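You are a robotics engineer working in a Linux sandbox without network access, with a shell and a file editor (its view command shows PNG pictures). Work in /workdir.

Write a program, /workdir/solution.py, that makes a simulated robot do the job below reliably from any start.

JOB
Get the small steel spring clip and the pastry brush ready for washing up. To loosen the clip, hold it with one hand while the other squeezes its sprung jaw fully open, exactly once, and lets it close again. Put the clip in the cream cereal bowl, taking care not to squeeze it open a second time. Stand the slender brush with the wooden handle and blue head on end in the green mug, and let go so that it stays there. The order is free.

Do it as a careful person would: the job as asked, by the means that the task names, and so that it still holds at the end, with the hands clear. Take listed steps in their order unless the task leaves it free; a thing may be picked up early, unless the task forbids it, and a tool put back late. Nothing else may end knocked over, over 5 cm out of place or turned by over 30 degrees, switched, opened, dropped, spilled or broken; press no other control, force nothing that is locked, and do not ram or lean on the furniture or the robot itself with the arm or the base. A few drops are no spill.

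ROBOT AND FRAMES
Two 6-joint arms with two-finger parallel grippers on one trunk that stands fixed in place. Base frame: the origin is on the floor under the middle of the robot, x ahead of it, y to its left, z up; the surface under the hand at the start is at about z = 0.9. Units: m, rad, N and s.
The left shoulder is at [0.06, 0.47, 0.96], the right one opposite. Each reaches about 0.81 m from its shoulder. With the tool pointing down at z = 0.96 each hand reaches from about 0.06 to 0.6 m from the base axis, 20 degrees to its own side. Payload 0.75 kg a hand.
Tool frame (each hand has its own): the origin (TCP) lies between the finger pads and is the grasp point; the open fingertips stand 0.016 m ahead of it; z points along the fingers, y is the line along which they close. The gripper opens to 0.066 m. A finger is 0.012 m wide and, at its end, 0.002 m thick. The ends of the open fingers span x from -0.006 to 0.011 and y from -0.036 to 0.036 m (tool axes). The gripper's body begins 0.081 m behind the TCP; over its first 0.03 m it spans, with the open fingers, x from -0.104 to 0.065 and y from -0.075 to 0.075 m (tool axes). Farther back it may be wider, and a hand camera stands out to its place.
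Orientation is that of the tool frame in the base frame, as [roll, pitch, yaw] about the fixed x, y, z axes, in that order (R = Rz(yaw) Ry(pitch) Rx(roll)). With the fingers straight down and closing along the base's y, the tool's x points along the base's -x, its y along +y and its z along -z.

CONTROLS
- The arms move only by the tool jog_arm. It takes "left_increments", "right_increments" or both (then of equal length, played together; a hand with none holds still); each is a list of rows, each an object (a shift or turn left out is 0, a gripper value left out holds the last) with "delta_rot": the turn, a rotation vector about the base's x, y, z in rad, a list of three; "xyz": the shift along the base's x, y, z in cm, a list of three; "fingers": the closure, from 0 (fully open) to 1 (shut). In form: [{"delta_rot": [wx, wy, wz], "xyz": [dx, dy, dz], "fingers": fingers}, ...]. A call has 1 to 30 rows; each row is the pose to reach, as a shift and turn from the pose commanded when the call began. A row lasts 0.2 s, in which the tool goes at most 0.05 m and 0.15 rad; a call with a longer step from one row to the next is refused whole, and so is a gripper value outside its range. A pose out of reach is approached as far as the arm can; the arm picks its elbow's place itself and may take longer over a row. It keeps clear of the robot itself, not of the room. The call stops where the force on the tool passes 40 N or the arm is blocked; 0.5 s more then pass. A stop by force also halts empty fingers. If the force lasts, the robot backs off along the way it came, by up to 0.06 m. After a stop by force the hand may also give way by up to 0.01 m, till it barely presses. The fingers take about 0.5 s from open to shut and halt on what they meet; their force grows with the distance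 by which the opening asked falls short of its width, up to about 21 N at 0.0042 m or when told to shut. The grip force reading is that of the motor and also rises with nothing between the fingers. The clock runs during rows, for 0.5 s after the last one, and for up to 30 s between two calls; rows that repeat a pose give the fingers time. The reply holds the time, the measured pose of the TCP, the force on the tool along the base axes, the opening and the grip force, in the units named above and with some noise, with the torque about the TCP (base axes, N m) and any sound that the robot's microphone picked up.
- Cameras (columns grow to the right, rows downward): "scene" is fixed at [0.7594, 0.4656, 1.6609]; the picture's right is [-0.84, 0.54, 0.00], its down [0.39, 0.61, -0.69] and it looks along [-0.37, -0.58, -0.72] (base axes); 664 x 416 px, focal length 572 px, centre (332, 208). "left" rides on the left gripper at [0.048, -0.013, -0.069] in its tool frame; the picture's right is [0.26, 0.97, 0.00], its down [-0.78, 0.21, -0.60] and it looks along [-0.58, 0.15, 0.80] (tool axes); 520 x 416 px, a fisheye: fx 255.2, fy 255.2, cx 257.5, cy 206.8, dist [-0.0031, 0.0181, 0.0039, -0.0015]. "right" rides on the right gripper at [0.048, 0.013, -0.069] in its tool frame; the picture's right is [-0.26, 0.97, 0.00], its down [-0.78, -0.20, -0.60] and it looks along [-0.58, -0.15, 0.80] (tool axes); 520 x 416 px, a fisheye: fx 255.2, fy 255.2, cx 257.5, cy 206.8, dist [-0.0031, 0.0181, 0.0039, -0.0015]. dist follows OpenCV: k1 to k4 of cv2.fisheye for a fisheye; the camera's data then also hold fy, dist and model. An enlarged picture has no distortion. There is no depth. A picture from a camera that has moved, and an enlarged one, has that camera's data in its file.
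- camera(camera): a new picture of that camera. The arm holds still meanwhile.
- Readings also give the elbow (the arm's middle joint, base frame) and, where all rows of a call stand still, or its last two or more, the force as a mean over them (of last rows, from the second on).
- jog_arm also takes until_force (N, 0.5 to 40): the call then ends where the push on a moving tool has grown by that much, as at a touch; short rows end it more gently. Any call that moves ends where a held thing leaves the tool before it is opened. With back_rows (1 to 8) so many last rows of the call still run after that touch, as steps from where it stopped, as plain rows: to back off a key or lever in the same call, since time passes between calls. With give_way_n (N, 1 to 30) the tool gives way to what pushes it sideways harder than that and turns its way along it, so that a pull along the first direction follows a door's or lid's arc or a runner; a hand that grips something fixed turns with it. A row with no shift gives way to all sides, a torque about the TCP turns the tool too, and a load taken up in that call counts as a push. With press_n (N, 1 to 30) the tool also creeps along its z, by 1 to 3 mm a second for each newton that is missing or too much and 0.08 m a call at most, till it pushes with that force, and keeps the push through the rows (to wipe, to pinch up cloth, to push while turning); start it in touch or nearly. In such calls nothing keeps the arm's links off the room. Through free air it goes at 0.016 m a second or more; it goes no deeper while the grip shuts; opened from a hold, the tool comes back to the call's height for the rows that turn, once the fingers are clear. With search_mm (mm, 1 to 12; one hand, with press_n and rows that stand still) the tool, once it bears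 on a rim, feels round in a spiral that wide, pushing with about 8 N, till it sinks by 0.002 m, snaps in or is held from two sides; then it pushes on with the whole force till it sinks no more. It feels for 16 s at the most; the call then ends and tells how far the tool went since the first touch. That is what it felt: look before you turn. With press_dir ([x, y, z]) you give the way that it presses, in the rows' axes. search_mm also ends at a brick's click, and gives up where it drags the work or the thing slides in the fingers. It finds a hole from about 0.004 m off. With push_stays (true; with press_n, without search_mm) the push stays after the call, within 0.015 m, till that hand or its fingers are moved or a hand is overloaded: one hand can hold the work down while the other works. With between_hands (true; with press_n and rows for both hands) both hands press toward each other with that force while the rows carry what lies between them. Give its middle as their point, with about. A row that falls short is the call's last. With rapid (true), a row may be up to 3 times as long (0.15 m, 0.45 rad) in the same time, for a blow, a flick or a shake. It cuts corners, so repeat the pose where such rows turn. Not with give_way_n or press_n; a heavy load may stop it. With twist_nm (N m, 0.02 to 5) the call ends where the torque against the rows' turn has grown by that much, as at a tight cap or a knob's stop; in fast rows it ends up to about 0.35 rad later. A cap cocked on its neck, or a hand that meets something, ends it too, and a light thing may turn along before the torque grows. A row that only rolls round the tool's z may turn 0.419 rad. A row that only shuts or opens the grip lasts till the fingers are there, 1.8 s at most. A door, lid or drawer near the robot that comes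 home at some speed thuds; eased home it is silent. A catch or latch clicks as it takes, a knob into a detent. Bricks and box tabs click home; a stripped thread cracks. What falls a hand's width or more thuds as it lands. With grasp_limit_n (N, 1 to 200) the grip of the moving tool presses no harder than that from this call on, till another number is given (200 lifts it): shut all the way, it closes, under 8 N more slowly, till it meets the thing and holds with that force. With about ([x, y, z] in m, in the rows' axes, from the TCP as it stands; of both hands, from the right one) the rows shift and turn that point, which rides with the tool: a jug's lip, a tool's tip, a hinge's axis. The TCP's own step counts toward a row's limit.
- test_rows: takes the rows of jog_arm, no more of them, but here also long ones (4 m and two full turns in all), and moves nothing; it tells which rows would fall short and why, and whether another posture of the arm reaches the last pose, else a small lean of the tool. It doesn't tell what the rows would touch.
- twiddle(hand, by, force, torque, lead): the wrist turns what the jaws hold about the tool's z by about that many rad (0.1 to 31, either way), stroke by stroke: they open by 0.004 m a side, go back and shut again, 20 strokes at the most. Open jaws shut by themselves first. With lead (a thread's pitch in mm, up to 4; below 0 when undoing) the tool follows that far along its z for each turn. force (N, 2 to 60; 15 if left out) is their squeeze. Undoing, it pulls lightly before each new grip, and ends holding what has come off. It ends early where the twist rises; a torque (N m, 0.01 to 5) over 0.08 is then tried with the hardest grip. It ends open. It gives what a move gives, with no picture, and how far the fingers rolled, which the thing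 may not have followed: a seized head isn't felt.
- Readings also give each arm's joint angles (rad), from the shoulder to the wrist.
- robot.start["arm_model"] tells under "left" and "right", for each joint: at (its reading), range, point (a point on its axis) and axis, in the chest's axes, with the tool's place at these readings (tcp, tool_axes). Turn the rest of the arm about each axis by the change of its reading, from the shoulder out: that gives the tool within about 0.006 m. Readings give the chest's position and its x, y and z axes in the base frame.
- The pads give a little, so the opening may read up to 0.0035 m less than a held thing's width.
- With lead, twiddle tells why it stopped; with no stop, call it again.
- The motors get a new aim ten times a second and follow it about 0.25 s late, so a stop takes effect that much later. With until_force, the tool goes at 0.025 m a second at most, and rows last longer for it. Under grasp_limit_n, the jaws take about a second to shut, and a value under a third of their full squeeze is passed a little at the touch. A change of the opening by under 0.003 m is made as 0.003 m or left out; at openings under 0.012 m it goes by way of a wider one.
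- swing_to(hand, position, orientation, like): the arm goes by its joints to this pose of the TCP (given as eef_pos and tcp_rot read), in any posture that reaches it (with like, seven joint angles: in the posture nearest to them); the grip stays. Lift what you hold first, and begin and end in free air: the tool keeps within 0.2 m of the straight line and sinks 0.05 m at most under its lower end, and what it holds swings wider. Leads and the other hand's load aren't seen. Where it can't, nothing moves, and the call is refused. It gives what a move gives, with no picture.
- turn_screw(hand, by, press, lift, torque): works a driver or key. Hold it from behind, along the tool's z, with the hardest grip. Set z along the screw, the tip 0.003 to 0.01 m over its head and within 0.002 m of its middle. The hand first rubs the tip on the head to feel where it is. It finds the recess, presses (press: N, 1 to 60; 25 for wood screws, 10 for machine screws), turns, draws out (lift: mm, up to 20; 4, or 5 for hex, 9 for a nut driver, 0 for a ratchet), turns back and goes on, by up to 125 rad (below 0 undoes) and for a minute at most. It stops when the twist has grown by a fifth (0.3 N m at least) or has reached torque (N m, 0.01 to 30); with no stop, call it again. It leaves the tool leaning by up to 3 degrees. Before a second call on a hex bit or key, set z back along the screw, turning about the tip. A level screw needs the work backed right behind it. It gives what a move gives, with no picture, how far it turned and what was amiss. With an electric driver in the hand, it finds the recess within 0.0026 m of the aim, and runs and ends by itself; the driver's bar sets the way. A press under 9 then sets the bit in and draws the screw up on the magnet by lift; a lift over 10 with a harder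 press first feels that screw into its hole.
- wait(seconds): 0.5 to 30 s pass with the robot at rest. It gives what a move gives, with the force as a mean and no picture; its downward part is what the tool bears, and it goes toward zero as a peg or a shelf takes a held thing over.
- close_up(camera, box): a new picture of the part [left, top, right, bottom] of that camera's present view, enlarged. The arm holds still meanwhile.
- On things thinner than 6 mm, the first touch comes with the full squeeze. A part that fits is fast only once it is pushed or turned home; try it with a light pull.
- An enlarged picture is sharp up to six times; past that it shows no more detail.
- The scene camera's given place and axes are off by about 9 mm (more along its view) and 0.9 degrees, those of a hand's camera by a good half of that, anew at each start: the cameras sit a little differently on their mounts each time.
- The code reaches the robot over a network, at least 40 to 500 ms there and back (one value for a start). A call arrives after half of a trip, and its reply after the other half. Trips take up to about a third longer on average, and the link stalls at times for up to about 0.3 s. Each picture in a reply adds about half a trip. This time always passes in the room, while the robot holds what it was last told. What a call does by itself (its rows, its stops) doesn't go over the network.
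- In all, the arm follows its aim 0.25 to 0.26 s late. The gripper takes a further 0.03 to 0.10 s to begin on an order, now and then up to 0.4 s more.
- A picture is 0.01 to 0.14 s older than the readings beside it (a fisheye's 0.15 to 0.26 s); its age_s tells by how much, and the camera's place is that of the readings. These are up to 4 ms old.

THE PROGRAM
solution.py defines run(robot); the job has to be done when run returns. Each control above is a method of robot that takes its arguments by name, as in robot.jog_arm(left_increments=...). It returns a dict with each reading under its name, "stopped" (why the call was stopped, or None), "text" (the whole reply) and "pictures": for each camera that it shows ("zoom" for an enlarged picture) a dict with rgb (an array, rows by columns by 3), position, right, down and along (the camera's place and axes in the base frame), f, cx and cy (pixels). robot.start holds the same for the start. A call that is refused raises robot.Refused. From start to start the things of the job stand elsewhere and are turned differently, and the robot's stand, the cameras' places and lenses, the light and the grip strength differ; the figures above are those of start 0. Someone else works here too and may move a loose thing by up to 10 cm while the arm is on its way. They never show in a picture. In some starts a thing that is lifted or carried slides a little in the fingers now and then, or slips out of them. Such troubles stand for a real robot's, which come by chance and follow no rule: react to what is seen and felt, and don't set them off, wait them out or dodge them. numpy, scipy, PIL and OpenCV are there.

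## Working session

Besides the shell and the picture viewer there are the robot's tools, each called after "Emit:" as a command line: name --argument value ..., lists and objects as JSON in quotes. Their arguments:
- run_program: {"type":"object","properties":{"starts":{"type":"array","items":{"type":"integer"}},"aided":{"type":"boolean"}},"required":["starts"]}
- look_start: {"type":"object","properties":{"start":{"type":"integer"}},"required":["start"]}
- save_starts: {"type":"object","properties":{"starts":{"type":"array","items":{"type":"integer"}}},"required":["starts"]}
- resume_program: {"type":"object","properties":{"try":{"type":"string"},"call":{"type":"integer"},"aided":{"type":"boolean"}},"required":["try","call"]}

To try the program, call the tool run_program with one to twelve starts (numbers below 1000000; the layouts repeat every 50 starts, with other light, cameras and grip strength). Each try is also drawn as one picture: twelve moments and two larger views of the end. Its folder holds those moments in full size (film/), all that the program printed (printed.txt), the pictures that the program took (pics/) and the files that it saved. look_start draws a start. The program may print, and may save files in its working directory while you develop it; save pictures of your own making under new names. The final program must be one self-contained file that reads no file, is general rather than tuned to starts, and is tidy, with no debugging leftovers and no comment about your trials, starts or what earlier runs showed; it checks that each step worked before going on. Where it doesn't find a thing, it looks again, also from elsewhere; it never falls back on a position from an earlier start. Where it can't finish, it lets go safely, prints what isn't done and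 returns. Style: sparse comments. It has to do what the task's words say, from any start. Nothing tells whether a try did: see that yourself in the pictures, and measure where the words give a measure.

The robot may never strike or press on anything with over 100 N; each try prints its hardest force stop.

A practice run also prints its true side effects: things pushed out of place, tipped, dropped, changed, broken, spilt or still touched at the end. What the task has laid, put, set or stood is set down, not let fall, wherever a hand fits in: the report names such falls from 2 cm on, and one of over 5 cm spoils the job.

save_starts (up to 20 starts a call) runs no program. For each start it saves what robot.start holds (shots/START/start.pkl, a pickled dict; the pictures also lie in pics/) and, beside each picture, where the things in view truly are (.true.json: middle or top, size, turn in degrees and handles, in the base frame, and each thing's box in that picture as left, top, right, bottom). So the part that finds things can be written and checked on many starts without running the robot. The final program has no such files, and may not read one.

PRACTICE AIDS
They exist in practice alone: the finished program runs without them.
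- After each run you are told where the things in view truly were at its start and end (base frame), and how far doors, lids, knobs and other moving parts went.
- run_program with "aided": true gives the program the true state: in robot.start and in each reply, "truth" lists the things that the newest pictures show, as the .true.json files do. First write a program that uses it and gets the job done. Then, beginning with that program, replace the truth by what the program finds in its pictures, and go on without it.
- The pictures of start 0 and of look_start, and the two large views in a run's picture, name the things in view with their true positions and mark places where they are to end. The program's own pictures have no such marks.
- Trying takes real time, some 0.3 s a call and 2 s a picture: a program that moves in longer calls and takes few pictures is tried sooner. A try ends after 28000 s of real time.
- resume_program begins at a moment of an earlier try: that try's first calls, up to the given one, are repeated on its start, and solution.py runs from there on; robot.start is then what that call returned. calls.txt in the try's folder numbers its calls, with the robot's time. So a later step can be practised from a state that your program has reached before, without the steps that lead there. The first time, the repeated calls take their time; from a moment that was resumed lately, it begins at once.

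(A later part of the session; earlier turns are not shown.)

```bash
cd /workdir/dev && cat src/d_arm.py src/e_clip.py
```

```text
# -------------------------------------------------------------------- arms

PLAY = np.array([0.004, 0.028, 0.010, 0.005, 0.004, 0.004])  # the command that friction swallows at a reversal, rad


class Arm:
    def __init__(self, robot, hand):
        self.robot, self.hand = robot, hand
        self.kin = Kinematics(robot.start["arm_model"][hand], np.array(robot.start["chest position"]))
        self.read(robot.start)
        self.command, self.play, self.lag, self.way = self.q.copy(), PLAY.copy(), np.zeros(6), np.zeros(6)
        self.other = None
        self.load, self.grip = None, None  # what is held, and its pose in the tool frame
        self.way_out = None  # a pose in free air, while the hand is close to something
        self.floor = TABLE  # the counter's height, as this hand last saw it
        self.mount, self.mount_match, self.skew_doubt = MOUNT[hand], 0.4, 0.07 ** 2 * np.eye(2)
        self.lens = View(robot.start["pictures"][hand])
        self.calibrate(robot.start["pictures"][hand])
        self.lens.camera = self.mount
        hide_fingers(self.lens, np.eye(4), OPENING)

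    @property
    def tool(self):
        return self.kin.forward(self.q)

    def read(self, reply):
        self.q = np.array(reply[self.hand + "_joint angles"])[[0, 1, 3, 4, 5, 6]]
        self.width = reply[self.hand + "_gripper_width"]

    def spheres(self, q, width=None):
        """The hand and the arm at these joints; without a width, as they are and with the load."""
        T, (elbow, wrist, _) = self.kin.forward(q), self.kin.links(q)
        links = np.r_[np.linspace(wrist, elbow, 8), [(elbow + self.kin.shoulder) / 2 + 0.05 * UP]]
        parts = [placed(T, hand_spheres(round(width or self.width, 3))), np.c_[links, np.full(len(links), 0.04)]]
        if self.load and width is None:
            parts.append(placed(T @ self.grip, BODIES[self.load]))
        return np.concatenate(parts)

    def follow(self, path, speed=1.0, widths=None):
        """Goes through joint waypoints, leading each joint by its friction. Returns why it stopped, if it did."""
        rows, start, last, aim = [], self.q, self.q, self.command
        middle, lead = self.lag - self.way * self.play / 2, self.command - self.q
        for k, q in enumerate(path):
            lead = np.clip(lead + 12 * (q - last), np.minimum(lead, middle - self.play / 2),
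                           np.maximum(lead, middle + self.play / 2))
            fine = [self.kin.forward(aim + s * (q + lead - aim)) for s in np.linspace(0, 1, 7)]
            steps = np.array([gap(a, b) for a, b in zip(fine, fine[1:])]) / [0.04, 0.135]
            shares = np.linspace(0, 1, int(6 * steps.max() / speed) + 2)
            if k == len(path) - 1:
                shares = np.r_[shares[:-1], 1 - shares[1] * np.array([0.45, 0.15, 0, 0, 0])]
            rows += [(aim + s * (q + lead - aim), widths and widths[k]) for s in shares[1:]]
            last, aim = q, q + lead
        stopped = None
        while rows and not stopped:
            stopped, rows = self.send(rows[:30]), rows[30:]
        turned = np.ptp([start, *path], axis=0) > np.abs(last - start) + 0.004
        self.learn_friction(np.where(turned, 0.0, self.q - start))
        self.way = np.where(turned, np.sign(lead - middle), self.way)
        self.lag = np.where(turned, self.command - self.q + middle - lead + self.way * self.play / 2, self.lag)
        if stopped:
            self.lag, self.way = np.zeros(6), np.zeros(6)
        return stopped

    def learn_friction(self, moved):
        lag, way = self.command - self.q, np.sign(moved) * (np.abs(moved) > 0.0025)
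        swallowed = (self.lag - lag) * self.way
        if np.abs(moved).max() < 0.12 and lag.any():
            self.play = np.where(way * self.way < 0, 0.75 * self.play + 0.22 * swallowed, self.play)
            self.play = np.where((way == 0) & (swallowed > self.play), 1.05 * swallowed, self.play)
            self.play = np.clip(self.play, 0.5 * PLAY, PLAY * [2.5, 1.6, 2, 1.3, 1.3, 1.3])
        self.lag = np.where((way != 0) | (swallowed < 0), lag, self.lag)
        self.way = np.where(way != 0, way, self.way)

    def send(self, rows):
        origin, increments = self.kin.forward(self.command), []
        for q, width in rows:
            T = self.kin.forward(q)
            row = {"xyz": (100 * (T[:3, 3] - origin[:3, 3])).tolist(),
                   "delta_rot": (rotvec(T[:3, :3] @ origin[:3, :3].T) @ self.kin.skew).tolist()}
            if width is not None:
                row["fingers"] = float(np.clip(1 - width / OPENING, 0, 1))
            increments.append(row)
        reply = self.robot.jog_arm(**{self.hand + "_increments": increments})
        self.read(reply)
        self.other.read(reply)
        self.command = rows[-1][0]
        if reply["stopped"]:
            self.command, self.lag, self.way = self.q.copy(), np.zeros(6), np.zeros(6)
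        return reply["stopped"]

    def line(self, A, B, spare=0.0, step=0.02):
        """Joint waypoints along a straight line, or None."""
        count = int(max(np.array(gap(A, B)) / [step, 4 * step])) + 1
        path = [self.kin.inverse(A, -0.35)]
        for k in range(count):
            q = self.kin.inverse(between(A, B, (k + 1) / count), spare)
            if q is None or (path[-1] is not None and np.abs(q - path[-1]).max() > 0.9):
                return None
            path.append(q)
        return path[1:]

    def check_load(self):
        if self.load and self.width < 0.003:
            lost, self.load = self.load, None
            raise Setback("the %s has left the %s hand" % (lost, self.hand))

    def move(self, plan, speed):
        """Follows the path that plan() gives, and goes on if the load only stirred in the fingers."""
        for _ in range(4):
            path = plan()
            if path is None:
                raise Setback("the %s arm has no way to its next pose" % self.hand)
            stopped = self.follow(path, speed)
            self.check_load()
            if not stopped:
                return
            if "held thing" not in stopped:
                break
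        raise Setback("the %s arm was stopped: %s" % (self.hand, stopped))

    def go(self, T, speed=0.4, within=1.0):
        """Moves along a straight line and trims what is left."""
        for _ in range(4):
            self.move(lambda: self.line(self.tool, T), speed)
            if gap(self.tool, T)[0] < within:
                break
        note('go', self.hand, 1e3 * (self.tool - T)[:3, 3])  #D
        if gap(self.tool, T)[0] > 0.02:
            raise Setback("the %s hand did not get where it was sent" % self.hand)

    def set_width(self, width, rows=1):
        self.send([(self.command, w) for w in np.linspace(self.width, width, rows + 1)[1:]] + [(self.command, width)] * 3)

    def release(self, width):
        self.load = None
        for _ in range(3):
            if self.width < width - 0.004:
                self.set_width(width, 4)

    def calibrate(self, picture):
        if self.mount_match < 0.85 and self.width > 0.06:
            mount, match = fit_mount(View(picture), self.hand, self.width)
            if match > self.mount_match:
                self.mount, self.mount_match = mount, match

    def view_of(self, picture):
        view = View(picture)
        read = view.camera @ inv(MOUNT[self.hand])
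        view.tool = pose(self.kin.skew @ read[:3, :3], read[:3, 3])
        view.camera = view.tool @ self.mount
        hide_fingers(view, view.tool, self.width)
        return view

    def look(self):
        picture = self.robot.camera(camera=self.hand)["pictures"][self.hand]
        self.calibrate(picture)
        return self.view_of(picture)

    def zoom(self, points, margin):
        part = frame(self.lens, points, margin, self.tool @ self.mount)
        return self.view_of(self.robot.close_up(camera=self.hand, box=part)["pictures"]["zoom"])

    def level(self, view, found):
        """Learns the hand's skew from things that stand on the counter; returns the correction for this view."""
        rows, values = [], []
        for name, T in found.items():
            middle = SOLIDS[name].bounds.mean(0)
            place, doubt = apply(T, middle), max(1.0, 700 / view.scale(T[:3, 3])) ** 2
            rows.append(np.cross(place - view.tool[:3, 3], UP)[:2] / (0.014 * doubt))
            values.append((TABLE + max(middle[2], 0.005) - place[2]) / (0.014 * doubt))
            if name != "brush":
                rows += list(np.eye(2) / (0.02 * doubt))
                values += list(np.cross(T[:3, 2], UP)[:2] / (0.02 * doubt))
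        if not rows:
            return np.eye(4)
        rows = np.array(rows)
        self.skew_doubt = np.linalg.inv(np.linalg.inv(self.skew_doubt + 0.008 ** 2 * np.eye(2)) + rows.T @ rows)
        turn = rot(np.r_[self.skew_doubt @ rows.T @ values, 0])
        self.kin.skew = turn @ self.kin.skew
        correction = through(turn, view.tool[:3, 3], view.tool[:3, 3])
        view.tool, view.camera = correction @ view.tool, correction @ view.camera
        return correction


class SceneCamera:
    def __init__(self, robot):
        self.robot, self.lens = robot, View(robot.start["pictures"]["scene"])

    def look(self):
        return View(self.robot.camera(camera="scene")["pictures"]["scene"])

    def zoom(self, points, margin):
        return View(self.robot.close_up(camera="scene", box=frame(self.lens, points, margin))["pictures"]["zoom"])

# ---------------------------------------------------------- seeing the clip
# The clip's frame, as it rests lever up: origin under the coil, x toward the hook, z up.

WIRE = 0.00078
COIL = np.array([0.0, 0.0, 0.0089])
HOOK = np.array([0.0585, 0.0, 0.0085])
JAW_TRAVEL = np.radians(44)
CLIP_BODY = np.array([[-2, 5.7, 4.4], [-20, 5.8, 0.7], [-19.7, -5.6, 0.7], [7.6, -4.2, 6.1], [61.4, -5.6, 13.7],
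                      [63.6, -5.6, 12.4], [64.1, -5.6, 9], [63.2, -5.5, 6.5], [54.5, -5.3, 2.5], [50.6, -4.1, 1.2],
                      [48.4, -0.3, 0.4], [50.3, 3.6, 1.1], [54.3, 5.1, 2.5], [63.2, 5.5, 6.6], [64, 5.6, 9.5],
                      [63.4, 5.6, 12.6], [61.4, 5.6, 14], [4.3, -1.3, 5.6]]) / 1000
CLIP_LEVER = np.array([[-21.5, 5.9, 3.9], [-21.3, -5.6, 3.3], [9.4, 4.4, 40.8], [11.3, -1, 41.9],
                       [9.6, -7.6, 38.6], [-4.4, 4.1, 12.5]]) / 1000
CLIP_CORNERS = np.r_[CLIP_BODY, CLIP_LEVER]
RESTS = [np.eye(3), rx(np.radians(86.6)), rx(np.radians(-92.3))]  # lever up, and on either side
COIL_TURNS = 0.004 * np.array([[np.cos(16 * t), t, np.sin(16 * t)] for t in np.linspace(-1, 1, 150)])


def clip_wire(step, opened=0.0):
    """Points along the wire, their directions and their part: 0 jaw, 1 stem, 2 hook, 3 lever."""
    points, tangents, parts = [], [], []
    for line in (CLIP_BODY, (CLIP_LEVER - COIL) @ ry(opened).T + COIL):
        for a, b in zip(line, line[1:]):
            count = max(1, round(np.linalg.norm(b - a) / step))
            for t in (np.arange(count) + 0.5) / count:
                points.append(a + t * (b - a))
                tangents.append(unit(b - a))
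                parts.append(np.digitize(points[-1][0], [0.0, 0.047]) if line is CLIP_BODY else 3)
    return np.array(points), np.array(tangents), np.array(parts)


def wire_response(view, points, tangents, reach):
    """How much the picture looks like a wire, at offsets across each model point."""
    uv, scale = view.project(points), view.scale(points.mean(0))
    nearness = view.scale(points)[:, None] / scale
    t = view.project(points + 0.001 * tangents) - uv
    usable = view.sees(points) & (np.linalg.norm(t / nearness, axis=1) > 0.0003 * scale)
    t = unit(t)
    n = np.c_[-t[:, 1], t[:, 0]]
    half = round(2 * (WIRE * scale + 0.8))
    s = 0.5 * np.arange(-int(2 * reach) - 3 * half, int(2 * reach) + 3 * half + 1)
    at = (uv[:, None] + (n * nearness)[:, None] * s[None, :, None]).astype(np.float32)
    along = (max(1.5, 0.0008 * scale) * t[:, None]).astype(np.float32)
    g = sum(cv2.remap(view.slopes(), at + k * along, None, cv2.INTER_LINEAR) for k in (-1, 0, 1)) / 3
    g = (g[..., 0] * n[:, :1] + g[..., 1] * n[:, 1:]).astype(np.float32)
    busy = np.tanh(cv2.dilate(np.abs(g), np.ones((1, 3))))
    inner = cv2.blur(busy, (2 * half + 1, 1))
    outer = (cv2.blur(busy, (4 * half + 1, 1)) * (4 * half + 1) - inner * (2 * half + 1)) / (2 * half)
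    window = np.ones((1, 2 * half + 1))
    two_sided = np.tanh(1.5 * np.minimum(cv2.dilate(g, window), cv2.dilate(-g, window)).clip(0))
    response = cv2.GaussianBlur((inner - 0.6 * outer) * two_sided, (5, 1), 1.0)[:, 3 * half:-3 * half]
    return n / nearness, s[3 * half:-3 * half], response * usable[:, None], usable


def coil_match(view, T):
    """How much busier the picture is on the coil than around it."""
    inside, around = (apply(T, COIL + k * COIL_TURNS) for k in (1.0, 2.0))
    if view.sees(inside).mean() < 0.7:
        return np.nan
    inside, around = (np.tanh(0.7 * np.linalg.norm(sample(view.slopes(), view.project(p)), axis=1))
                      for p in (inside, around))
    return inside.mean() - np.quantile(around, 0.3)


def clip_score(view, T, wire):
    """The match of the whole clip; its worst part in view counts extra."""
    points, tangents, parts = wire
    *_, response, usable = wire_response(view, apply(T, points), tangents @ T[:3, :3].T, 1.0)
    if usable.mean() < 0.25:
        return 0.0
    values, coil = response.max(1), coil_match(view, T)
    each = [values[usable & (parts == k)].mean() for k in range(4) if np.sum(usable & (parts == k)) > 7]
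    return 0.55 * values[usable].mean() + 0.3 * np.nanmin(each + [coil]) + 0.15 * np.nan_to_num(coil, nan=min(each))


def fit_clip(view, T, wire, turn):
    def match(T, reach):
        points = apply(T, wire[0])
        return (points,) + wire_response(view, points, wire[1] @ T[:3, :3].T, reach)[:3]

    T = settle(view, T, match, HOOK, (0.003, 0.002, 0.002, 0.0015, 0.001), leeway(turn, turn, 0.02))
    return T, clip_score(view, T, wire)


def stroke(direction, half):
    kernel = np.zeros((2 * half + 1, 2 * half + 1), np.uint8)
    ends = np.round(half + half * np.array([direction, -direction])).astype(int).tolist()
    return cv2.line(kernel, ends[0], ends[1], 1)


def line_maps(view, scale):
    """Thin lines in eight directions, spread by the search's tolerance."""
    maps = []
    for angle in np.arange(8) * np.pi / 8:
        t = np.array([np.cos(angle), np.sin(angle)], np.float32)
        n = np.array([-t[1], t[0]])
        along = stroke(t, max(3, int(0.0015 * scale))).astype(np.float32)
        g = cv2.filter2D(view.slopes() @ n, -1, along / along.sum())
        across = stroke(n, round(WIRE * scale + 1.1))
        maps.append(np.tanh(1.3 * np.minimum(cv2.dilate(g, across), cv2.dilate(-g, across)).clip(0)) * view.free)
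    maps = np.array(maps)
    r = max(1, round(0.0014 * scale))
    disc = cv2.getStructuringElement(cv2.MORPH_ELLIPSE, (2 * r + 1, 2 * r + 1))
    spread = [cv2.GaussianBlur(cv2.dilate(m, disc), (0, 0), 0.6 * r) for m in (maps - 0.6 * np.roll(maps, 4, 0)).clip(0)]
    spread = np.array([m - 0.7 * cv2.blur(m, (14 * r + 1, 14 * r + 1)) for m in spread])
    return spread, cv2.GaussianBlur(maps.mean(0), (0, 0), 0.002 * scale)


def search_clip(view, turns, places, keep, turn=0.05):
    """The best match among these orientations with the coil at these places: pose, score."""
    places = places[view.sees(places)]
    if not len(places):
        return None, 0.0
    scale = float(np.median(view.scale(places)))
    maps, busy = line_maps(view, scale)
    wide = 2 * int(0.008 * scale) + 1
    busy = busy * (busy > 0.6 * cv2.dilate(busy, np.ones((wide, wide))))
    places = places[np.argsort(-sample(busy, view.project(places)))[:1500]]
    points, tangents, _ = clip_wire(0.006)
    axes = view.camera[:3, :3]
    origins = ((places - view.camera[:3, 3]) @ axes).astype(np.float32)
    scores = []
    for R in turns:
        local, d = ((points - COIL) @ R.T @ axes).astype(np.float32), (tangents @ R.T @ axes).astype(np.float32)
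        z = np.maximum(origins[:, None, 2] + local[:, 2], 0.01)
        x, y = (origins[:, None, 0] + local[:, 0]) / z, (origins[:, None, 1] + local[:, 1]) / z
        way = np.rint(np.arctan2(d[:, 1] - y * d[:, 2], d[:, 0] - x * d[:, 2]) * (8 / np.pi)).astype(int) & 7
        col = np.clip(view.f * x + float(view.centre[0] + 0.5), 0, view.width - 1).astype(int)
        row = np.clip(view.f * y + float(view.centre[1] + 0.5), 0, view.height - 1).astype(int)
        scores.append(maps[way, row, col].mean(1))
    scores, wire, found = np.array(scores), clip_wire(0.0015), []
    for _ in range(keep):
        i, j = np.unravel_index(np.argmax(scores), scores.shape)
        alike = np.einsum("nij,ij->n", turns, turns[i]) > 1 + 2 * np.cos(0.2)
        scores[np.ix_(alike, np.linalg.norm(places - places[j], axis=1) < 0.005)] = -1
        found.append(fit_clip(view, through(turns[i], COIL, places[j]), wire, turn))
    return polish_clip(view, best_of(found)[0], wire, turn)


def polish_clip(view, T, wire, turn):
    """Refits from other distances and pitches, which one picture tells apart least."""
    if T is None:
        return None, 0.0
    ray = apply(T, HOOK) - view.camera[:3, 3]
    starts = [shifted(T @ through(ry(pitch), HOOK, HOOK), further * ray)
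              for pitch in (-0.12, -0.06, 0, 0.06, 0.12) for further in (-0.04, 0, 0.04)]
    return best_of(fit_clip(view, start, wire, turn) for start in starts)


def tangles(view):
    """Places on the counter with lines of many directions in plain surroundings, the clearest first."""
    g = view.slopes() / np.sqrt(1 + np.sum(view.slopes() ** 2, 2, keepdims=True))
    xx, yy, xy = (cv2.GaussianBlur(g[..., i] * g[..., j], (0, 0), 2.0) for i, j in ((0, 0), (1, 1), (0, 1)))
    uv = view.project(GRID + 0.01 * UP)
    free = sample(cv2.erode(view.free, np.ones((7, 7))), uv)
    spots = (cv2.GaussianBlur(sample(xx + yy - np.hypot(xx - yy, 2 * xy), uv) * free, (0, 0), 2)
             - 0.8 * cv2.GaussianBlur(sample(xx + yy, uv) * free, (0, 0), 12))
    within = (np.abs(GRID[..., 0] - 0.46) < 0.28) & (np.abs(GRID[..., 1]) < 0.6)
    peaks = (spots == ndimage.maximum_filter(spots, 21)) & (spots > 0) & within
    return GRID[peaks][np.argsort(-spots[peaks])]


def find_clip(view, floor=TABLE):
    """The clip at rest, anywhere in an enlarged picture: pose, score."""
    step = max(2, int(0.0016 * view.scale(view.on_plane([view.width / 2, view.height / 2], floor))))
    uv = np.mgrid[0:view.width:step, 0:view.height:step].reshape(2, -1).T
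    places = np.concatenate([view.on_plane(uv, floor + height) for height in (0.003, 0.017)])
    turns = np.array([rz(a) @ rest for rest in RESTS + [ry(0.17)] for a in np.radians(np.arange(0, 360, 4))])
    return search_clip(view, turns, places, 10)


def track_clip(view, T, shift, swing, axis, turn=0.05):
    """The clip near an expected pose, shifted or swung about an axis: pose, score."""
    coil = apply(T, COIL)
    places = lattice(view, coil, shift, 0.0015, np.linspace(-shift, shift, 2 * int(shift / 0.006) + 1))
    turns = np.array([rot(k * axis) @ T[:3, :3] for k in np.linspace(-swing, swing, 2 * int(swing / 0.05) + 1)])
    return best_of([polish_clip(view, T, clip_wire(0.0015), turn), search_clip(view, turns, places, 4, turn)])


def track_jaw(view, T):
    """The clip between the squeezing fingers: its pose, the share of its travel that the jaw has gone, score."""
    found = []
    for share in np.linspace(0, 1, 7):
        wire = clip_wire(0.0015, share * JAW_TRAVEL)
        for pitch in (-0.16, -0.08, 0, 0.08, 0.16):
            fitted, score = fit_clip(view, T @ through(ry(pitch), HOOK, HOOK), wire, 0.012)
            found.append((fitted, share, score))
    return max(found, key=lambda f: f[2])
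```

```bash
cd /workdir/dev && cat src/f_solid.py src/g_room.py
```

```text
# ------------------------------------------- seeing the bowl, the mug and the brush
# A vessel's frame stands under its middle. The brush's lies at the bristles' end, x pointing out, y across.

CREAM, GREEN, BLUE, WOOD = range(4)
BOWL = np.array([[33, 0], [33, 5], [46, 12], [57, 23], [66, 36], [72, 51], [75, 66.5]]) / 1000  # radius, height
MUG = np.array([[34, 0], [37.5, 3], [38.1, 8], [39.2, 94]]) / 1000
BRUSH = np.array([[-197, 8.8, 3.7], [-160, 8.2, 3.7], [-120, 8.3, 3.7], [-90, 9.8, 3.7], [-61, 12.9, 3.7],
                  [-60, 17.3, 5.5], [0, 17.8, 4.5]]) / 1000  # place, half width, half thickness


def silhouette(profile, eye, count):
    """Evenly spread points of a convex vessel's outline, and their outward normals."""
    cloud = np.concatenate([ring(r, z, np.arange(72) * np.pi / 36) for r, z in profile])
    along = unit(cloud.mean(0) - eye)
    across = unit(np.cross(along, [1.0, 0.01, 0.0]))
    flat = (cloud - eye) @ np.c_[across, np.cross(along, across)] / ((cloud - eye) @ along)[:, None]
    hull = cv2.convexHull(np.float32(1000 * flat), returnPoints=False)[:, 0]
    hull = np.r_[hull, hull[0]]
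    run = np.r_[0, np.cumsum(np.linalg.norm(np.diff(flat[hull], axis=0), axis=1))]
    at = np.arange(count) * run[-1] / count
    points = np.stack([np.interp(at, run, c) for c in cloud[hull].T], 1)
    out = unit(np.cross(np.roll(points, 1, 0) - np.roll(points, -1, 0), points - eye))
    return points, out * np.sign(np.sum(out * (points - cloud.mean(0))))


def bowl_outline(eye):
    return silhouette(BOWL, eye, 72) + (np.full(72, CREAM),)


def mug_outline(eye):
    points, out = silhouette(MUG, eye, 64)
    side = points[:, 2] < MUG[-1, 1] - 0.003
    lip = ring(0.0375, 0.095, heading(eye) + np.linspace(-1.25, 1.25, 22))
    inward = unit(np.cross(np.cross(UP, lip), lip - eye))
    return np.r_[points[side], lip], np.r_[out[side], inward], np.full(side.sum() + len(lip), GREEN)


def brush_outline(eye):
    x = np.tile(np.r_[np.arange(-0.196, -0.064, 0.006), np.arange(-0.054, 0, 0.007)], 2)
    axis = x[:, None] * [1.0, 0, 0]
    out = unit(np.cross([1.0, 0, 0], eye - axis)) * np.repeat([1, -1], len(x) // 2)[:, None]
    half = np.stack([0 * x] + [np.interp(x, BRUSH[:, 0], BRUSH[:, k]) for k in (1, 2)], 1)
    points = axis + np.tanh(6 * out) * (half - 0.003).clip(0) + 0.003 * out
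    face = 0.004 * np.sign(eye[2])
    ends = [[-0.001, y, 0] for y in (-0.012, -0.004, 0.004, 0.012)] + [[-0.0595, y, face] for y in (-0.008, 0, 0.008)]
    cap = ring(1.0, 0.0, np.pi + np.linspace(-0.8, 0.8, 5) * abs(unit(eye)[2]))
    points = np.r_[points, ends, [-0.1975, 0, 0] + 0.0085 * cap]
    out = np.r_[out, [[1.0, 0, 0]] * 4, [[-1.0, 0, 0]] * 3, cap]
    return points, out, np.where(points[:, 0] > -0.061, BLUE, WOOD)


class Solid:
    """A thing known by its outline, inside which a tint is stronger than outside."""

    def __init__(self, outline, tint, anchor, radii, bounds, sure):
        self.outline, self.tint, self.anchor, self.radii = outline, tint, np.array(anchor), radii
        self.bounds, self.sure = bounds, sure

    def headings(self, view, place):
        """The orientations worth trying: for the brush, those that have wood behind the head."""
        if self.tint != BLUE:
            return [np.eye(3)]
        angles = np.radians(np.arange(0, 360, 3))
        along = place - np.linspace(0.04, 0.15, 12)[:, None, None] * ring(1, 0, angles)
        wood = sample(view.tints(), view.project(along), cv2.BORDER_REPLICATE)[..., WOOD].mean(0)
        return [rz(a) for a in angles[np.argsort(ndimage.uniform_filter1d(wood, 13, mode="wrap") - wood)[:10]]]

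    def edges(self, view, T, reach):
        points, out, tints = self.outline(apply(inv(T), view.camera[:3, 3]))
        points, out = apply(T, points), out @ T[:3, :3].T
        uv, n = view.project(points), normals(view, points, unit(np.cross(out, points - view.camera[:3, 3])))
        s = np.arange(-int(2 * reach) - 4, int(2 * reach) + 5) / 2
        values = sample(view.tints(), uv[:, None] + n[:, None] * s[None, :, None], cv2.BORDER_REPLICATE)
        values = values[np.arange(len(uv)), :, tints]
        step = sum(values[:, 4 - k:len(s) - 4 - k] - values[:, 4 + k:len(s) - 4 + k] for k in (2, 3, 4)) / 3
        return points, n, s[4:-4], step * view.sees(points)[:, None], tints

    def fit(self, view, T, tilt=0.03):
        """The pose pulled onto the picture, and the share of the outline that agrees."""
        T = settle(view, T, lambda T, reach: self.edges(view, T, reach)[:4], self.bounds.mean(0),
                   (0.008, 0.005, 0.003, 0.002, 0.0015), leeway(tilt, 0.15, 0.03))
        points, _, s, step, tints = self.edges(view, T, 5)
        close = np.abs(s[np.argmax(step, 1)]) <= 1.3 + 0.0004 * view.scale(points)
        agree, seen = np.tanh(2 * step.max(1).clip(0)) * close, view.sees(points)
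        shares = [agree[tints == k].sum() / np.sum(0.3 + 0.7 * seen[tints == k])
                  for k in np.unique(tints) if seen[tints == k].mean() > 0.2] or [0.0]
        return T, 0.7 * min(shares) + 0.3 * max(shares)

    def search(self, view, turns, place, shift, deep, tilt=0.03):
        """The best match among these orientations with the anchor near a place."""
        places, best = lattice(view, place, shift, 0.005, [-deep, 0, deep]), (-9, None)
        for R in turns:
            points, out, tints = self.outline((view.camera[:3, 3] - place) @ R + self.anchor)
            uv = [view.project(places[:, None] + (points + d * out - self.anchor) @ R.T) for d in (-0.004, 0.005)]
            step = np.subtract(*[sample(view.tints(), u)[:, np.arange(len(tints)), tints] for u in uv])
            scores = (np.tanh(step) * sample(view.free, uv[0]) * sample(view.free, uv[1])).mean(1)
            if scores.max() > best[0]:
                best = scores.max(), through(R, self.anchor, places[np.argmax(scores)])
        return self.fit(view, best[1], tilt)

    def find(self, view):
        """The thing at rest on the counter, anywhere in the picture: pose, score."""
        grid = GRID + self.anchor[2] * UP
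        uv = view.project(grid)
        seen, tint = sample(view.free, uv), sample(view.tints(), uv)[..., self.tint] / (1 if self.tint == CREAM else 3)
        spots = 0
        for way in ring(1 / CELL, 0, np.arange(24) * np.pi / 12)[:, :2]:
            inner, outer = (np.rint(r * way).astype(int) for r in self.radii)
            spots += (np.tanh(np.roll(tint, inner, (0, 1)) - np.roll(tint, outer, (0, 1)))
                      * np.roll(seen, inner, (0, 1)) * np.roll(seen, outer, (0, 1)) / 24)
        spots = cv2.GaussianBlur(spots, (0, 0), 1.0)
        peaks = np.argwhere((spots == ndimage.maximum_filter(spots, 9)) & (spots > 0.15))
        found = [self.search(view, self.headings(view, grid[at]), grid[at], 0.4 * self.radii[1], 0.025)
                 for at in sorted(map(tuple, peaks), key=lambda at: -spots[at])[:14 if self.tint == CREAM else 4]]
        return best_of((T, score) for T, score in found if abs(T[2, 3] - TABLE) < 0.07 and self.shown(view, T) > 0.55)

    def shown(self, view, T):
        return view.sees(apply(T, self.outline(apply(inv(T), view.camera[:3, 3]))[0])).mean()

    def locate(self, view, expected):
        """The thing where it is expected, else wherever it is beyond doubt: pose (or None), score."""
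        found = []
        if expected is not None and self.shown(view, expected) > 0.3:
            turns = [rz(a) @ expected[:3, :3] for a in ((-0.1, -0.05, 0, 0.05, 0.1) if self.tint == BLUE else [0])]
            found = [self.fit(view, expected), self.search(view, turns, apply(expected, self.anchor), 0.025, 0.015)]
            found = [f for f in found if f[1] > 0.5]
        if best_of(found)[1] < self.sure:
            found += [f for f in [self.find(view)] if f[1] > self.sure]
        return best_of(found)


SOLIDS = {
    "bowl": Solid(bowl_outline, CREAM, [0, 0, 0.062], (0.064, 0.088), ring(0.075, 0.06, np.arange(8) * np.pi / 4), 0.72),
    "mug": Solid(mug_outline, GREEN, [0, 0, 0.025], (0.015, 0.075), box([-0.03, -0.03, 0], [0.03, 0.03, 0.095]), 0.62),
    "brush": Solid(brush_outline, BLUE, [-0.03, 0, 0], (0.01, 0.04), box([-0.206, -0.015, 0], [0, 0.015, 0]), 0.55)}


# ---------------------------------------------------------------- the room

def trace(corners):
    return np.concatenate([np.linspace(a, b, int(np.hypot(*np.subtract(b, a)) / 3) + 2)
                           for a, b in zip(corners, corners[1:])]) / 1000


# The middle of each vessel's wall, as radius and height; the mug's handle may be on any side.
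WALLS = {"bowl": trace([(0, 6), (33, 6.5), (45, 13.5), (55.5, 24.3), (64, 37), (70, 51.6), (73, 66)]),
         "mug": trace([(0, 93), (37, 93), (42, 83), (64, 83), (76, 68), (72, 42), (37, 15), (37, 0)])}
BODIES = {"clip": np.array([[*p, 0.001 + 0.15 * max(0, p[2] - 0.015)] for p in [*clip_wire(0.012)[0], *CLIP_CORNERS]]),
          "brush": np.array([[x, 0, 0, 0.007] for x in np.arange(-0.2, -0.06, 0.01)]
                            + [[x, y, 0, 0.006] for x in np.arange(-0.055, 0, 0.01) for y in (-0.012, 0.012)])}
GRIPS = {"clip": HOOK, "brush": np.array([-0.145, 0.0, 0.0])}
CLUTTER = TABLE + 0.115  # above the crockery


def grip_height(name, T):
    return 0.005 if name == "brush" else HOOK[2] if T[2, 2] > 0.7 else 0.0065


def at_rest(name, T):
    """A seen pose, set level."""
    if name in WALLS:
        R, point = np.eye(3), SOLIDS[name].bounds.mean(0)
    else:
        rests = RESTS if name == "clip" else [np.eye(3), rx(np.pi)]
        R, point = rz(heading(T[:3, 0])) @ max(rests, key=lambda rest: rest[2] @ T[2, :3]), GRIPS[name]
    return through(R, point, apply(T, point))


def headroom(spheres):
    """How far parts stay above the crockery, which is taller toward the wall, and ahead of the robot's mast."""
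    above = spheres[:, 2] - CLUTTER - 0.5 * (spheres[:, 0] - 0.62).clip(0)
    return np.min(np.minimum(above, np.hypot(spheres[:, 0], spheres[:, 1]) - 0.1) - spheres[:, 3])


def apart(a, b):
    return np.min(cdist(a[:, :3], b[:, :3]) - a[:, 3:] - b[:, 3])


class Room:
    """Where the things of the job were last seen, and where the counter was seen to be bare."""

    def __init__(self):
        self.things = {}
        self.bare = np.zeros(GRID.shape[:2], bool)
        self.space = self.unknown = np.zeros(GRID.shape[:2])

    def chart(self, view):
        uv = view.project(GRID)
        seen = (sample(view.free, uv) > 0.99) & (view.scale(GRID) > 450)
        near = seen & (np.abs(GRID[..., 0] - 0.4) < 0.12) & (np.abs(GRID[..., 1]) < 0.35)
        if near.sum() < 500:
            return
        tints = sample(view.tints(), uv)
        edges = sample(cv2.dilate(np.linalg.norm(view.slopes(), axis=2), np.ones((3, 3))), uv)
        plain = seen & (edges < 1.0) & (np.abs(tints - np.median(tints[near], 0)) < [3.0, 0.9, 0.7, 1.1]).all(2)
        labels, count = ndimage.label(ndimage.binary_opening(plain, iterations=2))
        sizes = np.bincount(labels[near], minlength=count + 1)
        self.bare |= (labels > 0) & (sizes[labels] > 250)
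        self.refresh()

    def refresh(self):
        self.space = CELL * ndimage.distance_transform_edt(ndimage.binary_closing(self.bare))
        low = self.bare | ((np.cumsum(self.bare, 0) == 0) & (GRID[..., 0] < 0.35))
        for name in set(BODIES) & set(self.things):
            spots = apply(self.things[name], BODIES[name][::3, :3])
            low |= cdist(GRID.reshape(-1, 3)[:, :2], spots[:, :2]).min(1).reshape(low.shape) < 0.035
        self.unknown = ndimage.uniform_filter(ndimage.binary_dilation(
            ndimage.binary_opening(~low, iterations=4), iterations=4).astype(float), 5)

    @staticmethod
    def read(chart, points):
        cells = np.rint((np.asarray(points)[..., :2] - GRID[0, 0, :2]) / CELL).astype(int)
        return chart[tuple(np.clip(cells, 0, np.array(chart.shape) - 1).T)]

    def clearance(self, spheres, ignore=()):
        """The least distance from parts to the known things."""
        least = 1.0
        for name, T in self.things.items():
            if name in ignore:
                continue
            if name in WALLS:
                d = spheres[:, :3] - T[:3, 3]
                distance = cdist(np.c_[np.hypot(d[:, 0], d[:, 1]), d[:, 2]], WALLS[name]).min(1)
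                least = min(least, np.min(distance - spheres[:, 3]) - 0.0025)
            else:
                least = min(least, apart(spheres, placed(T, BODIES[name])))
        return least

    def risk(self, spheres):
        """How deep the bulky parts dip to where unknown things may stand."""
        bulky = spheres[spheres[:, 3] > 0.012]
        return np.max((CLUTTER - bulky[:, 2] + bulky[:, 3]).clip(0) * self.read(self.unknown, bulky))
```

```bash
cd /workdir/dev && cat src/h_plan.py
```

```text
# ---------------------------------------------------------------- planning

GAPE = {"clip": 0.030, "brush": 0.040}  # the fingers' opening around each thing
CLIP_MIDDLE = np.array([0.016, 0.0, 0.012])
MUG_FLOOR, OVER_MUG = 0.008, 0.125


def short(value, wanted):
    return max(0.0, wanted - value)


def strain(q):
    """How awkward a posture is."""
    return 0.1 * abs(q[3]) + short(q[4], 0.6) + short(q[2], 0.8) + short(2.8, abs(q[5])) + short(2.0, q[4])


def bearing(arm, place):
    return heading(place - arm.kin.shoulder)


def hover(arm, T, load=None, spare=0.6):
    """A pose above the crockery with a straight way down to T, or None."""
    parts = placed(T, hand_spheres(0.04) if load is None else np.r_[hand_spheres(0.04), load])
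    rise = max(0.02, 0.006 - headroom(parts))
    for slant in (0.0, 0.25, 0.5, 0.75):
        above = shifted(T, rise * (UP - slant * rz(bearing(arm, T[:3, 3]))[:, 0]))
        if arm.kin.inverse(above, spare) is not None and arm.line(T, above, spare, 0.05):
            return above
    return None


def route(room, arm, goal):
    """Joint waypoints that keep above the crockery and clear of the other arm, or None."""
    other = arm.other.spheres(arm.other.q)

    def margins(q):
        parts = arm.spheres(q)
        return np.array([headroom(parts), apart(parts, other), room.clearance(parts), 0.8 - parts[:, 0].max(),
                         parts[-1, 0] - 0.3 if arm.load else 1.0])

    def clear(a, b):
        steps = RANDOM.permutation(np.linspace(a, b, int(np.abs(b - a).max() / 0.08) + 3)[1:])
        return all(arm.kin.allows(q, -0.3) and np.all(margins(q) > needed) for q in steps)

    needed = np.min([[0.025, 0.06, 0.04, 0.0, 0.02], margins(arm.q), margins(goal)], 0) - [0.004, 0.005, 0.004, 0.01, 0.02]
    if clear(arm.q, goal):
        return [goal]
    for spread in np.linspace(0.05, 1.0, 400):
        shares = np.sort(np.array([[0.25], [0.75]]) + spread * RANDOM.normal(0, 0.4, (2, 6)), 0).clip(0, 1)
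        noise = RANDOM.normal([0, -0.3, 0, 0, 0, 0], [0.3, 0.3, 0.4, 0.2, 0.4, 0.1], (2, 6))
        path = [arm.q, *(arm.q + shares * (goal - arm.q) + spread * noise), goal]
        if all(clear(a, b) for a, b in zip(path, path[1:])):
            return path[1:]
    return None


def plan_view(arm, points, distance, dip, swing=0.0, postures=()):
    """A pose whose camera has these points in view, looking down by about dip and across the arm by about swing.
    It leaves room for further postures of the other arm."""
    target, other = points.mean(0), np.concatenate([arm.other.spheres(q) for q in [arm.other.q, *postures]])
    sight = arm.mount[:3, :3] @ [0, -0.33, 0.94]
    aim = rot(np.arccos(sight[2]) * unit(np.cross(sight, UP)))

    def tool(x):
        F = rz(bearing(arm, target) + x[0]) @ ry(np.pi / 2 + x[1]) @ rz(x[2])
        return through(F @ aim, arm.mount[:3, 3], target - x[3] * F[:, 2])

    def cost(x):
        T = tool(x)
        q = arm.kin.inverse(T)
        if q is None:
            return np.inf
        parts = arm.spheres(q)
        if headroom(parts) < 0.005 or apart(parts, other) < 0.06:
            return np.inf
        hidden = 1 - sample(arm.lens.free, arm.lens.project(points, T @ arm.mount)).mean()
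        return (3 * hidden + 0.5 * abs(x[0] - swing) + abs(x[1] - dip) + 5 * abs(x[3] - distance)
                + 0.5 * strain(q) + 0.1 * np.abs(q - arm.q).max())

    x, _ = cheapest(cost, [-1.3, max(0.15, dip - 0.7), -3, 0.8 * distance], [1.3, dip + 0.4, 3, 1.8 * distance], 500)
    return None if x is None else tool(x)


def grasp_pose(name, lying, pitch, roll, yaw, flipped=False):
    """The fingertips at the counter around a thing's grip, pitched to point toward its jaw or head."""
    away = heading(lying[:3, 0]) + (np.pi if name == "brush" else 0)
    R = rz(away + yaw) @ rx(roll) @ ry(np.pi + pitch) @ rz(np.pi * flipped)
    depth = (grip_height(name, lying) - 0.005 * abs(R[2, 0]) - 0.008 * abs(R[2, 1])) / -R[2, 2]
    return through(R, TIP - [0, 0, depth + (0.002 if name == "brush" else 0)], apply(lying, GRIPS[name]))


def grasp_cost(room, arm, name, T, spare=1.3):
    q = arm.kin.inverse(T, spare)
    above = None if q is None else hover(arm, T, spare=spare / 2)
    if above is None:
        return np.inf
    parts = arm.spheres(q, GAPE[name])
    bulky = parts[parts[:, 3] > 0.012]
    clearance = min(room.clearance(parts + np.r_[s * (above - T)[:3, 3], 0], [name]) for s in (0, 0.25, 0.5))
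    if clearance < 0.001 or np.min(bulky[:, 2] - bulky[:, 3]) < TABLE + 0.022:
        return np.inf
    return 0.5 * strain(q) + 60 * short(clearance, 0.018) + 15 * room.risk(parts)


def plan_clip_grasp(room, arm, makeshift=False):
    """The tool's pose on the hook, leaning away from the lever (or None), and its cost.
    A makeshift grasp only serves to move the clip, and may be on the coil."""
    lying = room.things["clip"]

    def tool(x):
        along = -HOOK[0] * (makeshift and x[4] > 0 and lying[2, 2] > 0.7)
        return grasp_pose("clip", shifted(lying, along * lying[:3, 0]), *x[:3], flipped=makeshift and x[3] > 0)

    def cost(x):
        return grasp_cost(room, arm, "clip", tool(x)) + np.abs(x[:3] - [0.4 * (not makeshift), 0, 0]) @ [1, 2, 2.5]

    x, least = cheapest(cost, [-0.6 if makeshift else 0.12, -0.25, -0.2, -1, -1], [0.62, 0.25, 0.2, 1, 1], 200, 100)
    return (None if x is None else tool(x)), least


def plan_drop(room, arm, grip):
    """The pose that holds the clip as low in the bowl as the hand allows, or None, and its cost."""
    bowl, load = room.things["bowl"][:3, 3], placed(grip, BODIES["clip"])
    least = [np.inf]

    def tool(x):
        R = rz(bearing(arm, bowl)) @ rx(x[0]) @ ry(np.pi - x[1]) @ rz(x[2])
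        return through(R, apply(grip, CLIP_MIDDLE), bowl + x[3:])

    def cost(x):
        T = tool(x)
        q = arm.kin.inverse(T)
        if q is None:
            return np.inf
        parts, clip = arm.spheres(q, 0.026), placed(T, load)
        value = (100 * x[5] + 20 * np.hypot(x[3], x[4]) + 0.4 * strain(q) + 8 * room.risk(parts)
                 + 300 * short(0.062, np.linalg.norm(clip[:, :2] - bowl[:2], axis=1).max())
                 + 600 * short(room.clearance(clip, ["clip"]), 0.002) + 600 * short(room.clearance(parts, ["clip"]), 0.007))
        if value < least[0]:
            above = hover(arm, T, load, 0.4)
            if above is None or min(room.clearance(np.r_[parts, clip] + np.r_[s * (above - T)[:3, 3], 0], ["clip"])
                                    - 0.001 - 0.01 * s for s in (0, 0.15, 0.3, 0.5)) < 0:
                return np.inf
            least[0] = value
        return value

    found = []
    for _ in range(3):
        least[0] = np.inf
        found.append(cheapest(cost, [-0.7, -0.4, -3.1, -0.035, -0.035, 0.014], [0.7, 1.35, 3.1, 0.035, 0.035, 0.062],
                              500, 500))
    x, value = min(found, key=lambda f: f[1])
    return (None if x is None else tool(x)), value


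def pinch(share, side, slack=0.0):
    """The squeezing hand in the clip's frame, one pad on the lever's tip and one under the stem, and its opening."""
    slope = np.radians(8.5 + 24 * (1 - share))
    across, along = np.array([-np.sin(slope), 0, np.cos(slope)]), np.array([np.cos(slope), 0, np.sin(slope)])
    stem, tip = np.array([0.036, -0.001, 0.0093]), ry(share * JAW_TRAVEL) @ (CLIP_LEVER[3] - COIL) + COIL
    width = (tip - stem) @ across + WIRE
    y, z = side * across, np.cos(0.26) * np.array([0, side, 0]) + np.sin(0.26) * along
    middle = stem - 0.0087 * along + (width / 2 + slack) * across
    return through(np.c_[np.cross(y, z), y, z], TIP - [0, 0, 0.014], middle), width


def pinch_room(grip, side):
    """The distance that the squeezing hand keeps from the holding one."""
    holding = placed(inv(grip), hand_spheres(0.012))
    return min(apart(holding, placed(T, hand_spheres(round(width + extra, 3))))
               for (T, width), extra in ((pinch(0, side), 0.014), (pinch(0.5, side), 0), (pinch(1, side), 0)))


def plan_meeting(room, holder):
    """Where to hold the clip for the other hand, and the side that hand comes from; or None."""
    squeezer, found = holder.other, []

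    def clip(x):
        R = rz(bearing(holder, x[3:]) + x[0]) @ ry(np.pi - x[1]) @ rz(x[2])
        return pose(R @ holder.grip[:3, :3], x[3:])

    for side in (1, -1):
        if pinch_room(holder.grip, side) < 0.002:
            continue
        pinches = [pinch(0, side)[0] @ pose(p=[0, 0, -0.08]), pinch(0, side)[0], pinch(1, side)[0]]

        def cost(x):
            C = clip(x)
            held = holder.kin.inverse(C @ inv(holder.grip))
            qs = [None] if held is None else [squeezer.kin.inverse(C @ T, 3) for T in pinches]
            if any(q is None for q in qs) or np.ptp(qs, axis=0).max() > 1.0:
                return np.inf
            if min(headroom(holder.spheres(held)), *[headroom(squeezer.spheres(q, 0.06)) - 0.01 for q in qs]) < 0:
                return np.inf
            return (0.5 * strain(held) + max(map(strain, qs)) + 2 * short(2.5, np.abs(qs)[:, 5].max()) + 4 * x[5]
                    + 8 * short(room.read(room.space, x[3:]), 0.1) + 0.05 * np.abs(held - holder.q).max())

        x, value = cheapest(cost, [-1.5, -0.5, -3.1, 0.3, -0.2, 1.02], [1.5, 1.5, 3.1, 0.45, 0.2, 1.2], 1500, 300)
        if x is not None:
            found.append((value, clip(x), side))
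    return min(found, key=lambda f: f[0])[1:] if found else None


def plan_lay(room, arm, takers):
    """A pose that lays the load on bare counter, where one of these arms can take it well; or None."""
    name, body = arm.load, BODIES[arm.load]
    rest = at_rest(name, pose(ry(np.pi)) @ arm.grip)

    def lying(x):
        return through(rz(x[2]) @ rest[:3, :3], GRIPS[name], np.r_[x[:2], arm.floor + grip_height(name, rest)])

    def tool(x):
        T = lying(x) @ inv(arm.grip)
        parts = placed(T, hand_spheres(GAPE[name]))
        return shifted(T, short(np.min(parts[:, 2] - parts[:, 3]), arm.floor - 0.003) * UP)

    def cost(x):
        T = lying(x)
        value = (40 * short(room.read(room.space, placed(T, body)).min(), 0.05)
                 + 60 * short(room.clearance(placed(T, body)), 0.05) + grasp_cost(room, arm, name, tool(x)))
        if takers and value < np.inf:
            value += min(grasp_cost(room, taker, name, grasp_pose(name, T, 0.4, 0, 0)) for taker in takers)
        return value

    x, _ = cheapest(cost, [0.3, -0.4, -np.pi], [0.5, 0.4, np.pi], 900, 200)
    return None if x is None else tool(x)


def stand_pose(room, arm, grip, swing, lean, height):
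    """The tool's pose with the brush's end on the mug's axis and its handle leaning away from the hand."""
    mug = room.things["mug"][:3, 3]
    down = grip[:3, 0]
    ahead = unit(UP - down[2] * down)
    R = rz(bearing(arm, mug) + swing) @ ry(lean) @ np.array([ahead, np.cross(-down, ahead), -down])
    return through(R, grip[:3, 3], mug + height * UP)


def stand_cost(room, arm, grip, swing, lean):
    low = stand_pose(room, arm, grip, swing, lean, MUG_FLOOR)
    high, back = shifted(low, (OVER_MUG - MUG_FLOOR) * UP), low @ pose(p=[0, 0, -0.07])
    qs = [arm.kin.inverse(T, 1.6) for T in (low, high, back)]
    if any(q is None for q in qs) or np.ptp(qs, axis=0).max() > 1.2:
        return np.inf
    parts = arm.spheres(qs[0], 0.045)
    clearance = room.clearance(parts, ["brush"])
    if clearance < 0.004 or np.min(parts[:, 2] - parts[:, 3]) < TABLE + 0.02:
        return np.inf
    return max(map(strain, qs)) + 60 * short(clearance, 0.025) + 25 * room.risk(parts) + 0.1 * abs(swing) - lean


def plan_stand(room, arm, grip):
    """The swing and lean with which to stand the brush in the mug, or None."""
    return cheapest(lambda x: stand_cost(room, arm, grip, *x), [-1.4, 0.08], [1.4, 0.24], 150, 60)[0]


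def plan_brush_grasp(room, arm, makeshift=False):
    """The tool's pose on the handle, or None, and the cost of that grasp and of standing the brush with it."""
    lying = room.things["brush"]

    def tool(x):
        return grasp_pose("brush", lying, *x[:3], flipped=x[3] > 0)

    def cost(x):
        value = grasp_cost(room, arm, "brush", tool(x)) + np.abs(x[:3] - [0.4, 0, 0]) @ [0.7, 3, 4] + 0.4 * (x[3] > 0)
        return value if makeshift or value == np.inf else value + stand_cost(room, arm, inv(tool(x)) @ lying, x[4], 0.2)

    x, least = cheapest(cost, [-0.5, -0.2, -0.1, -1, -1.4], [0.6, 0.2, 0.1, 1, 1.4], 700, 250)
    return (None if x is None else tool(x)), least
```

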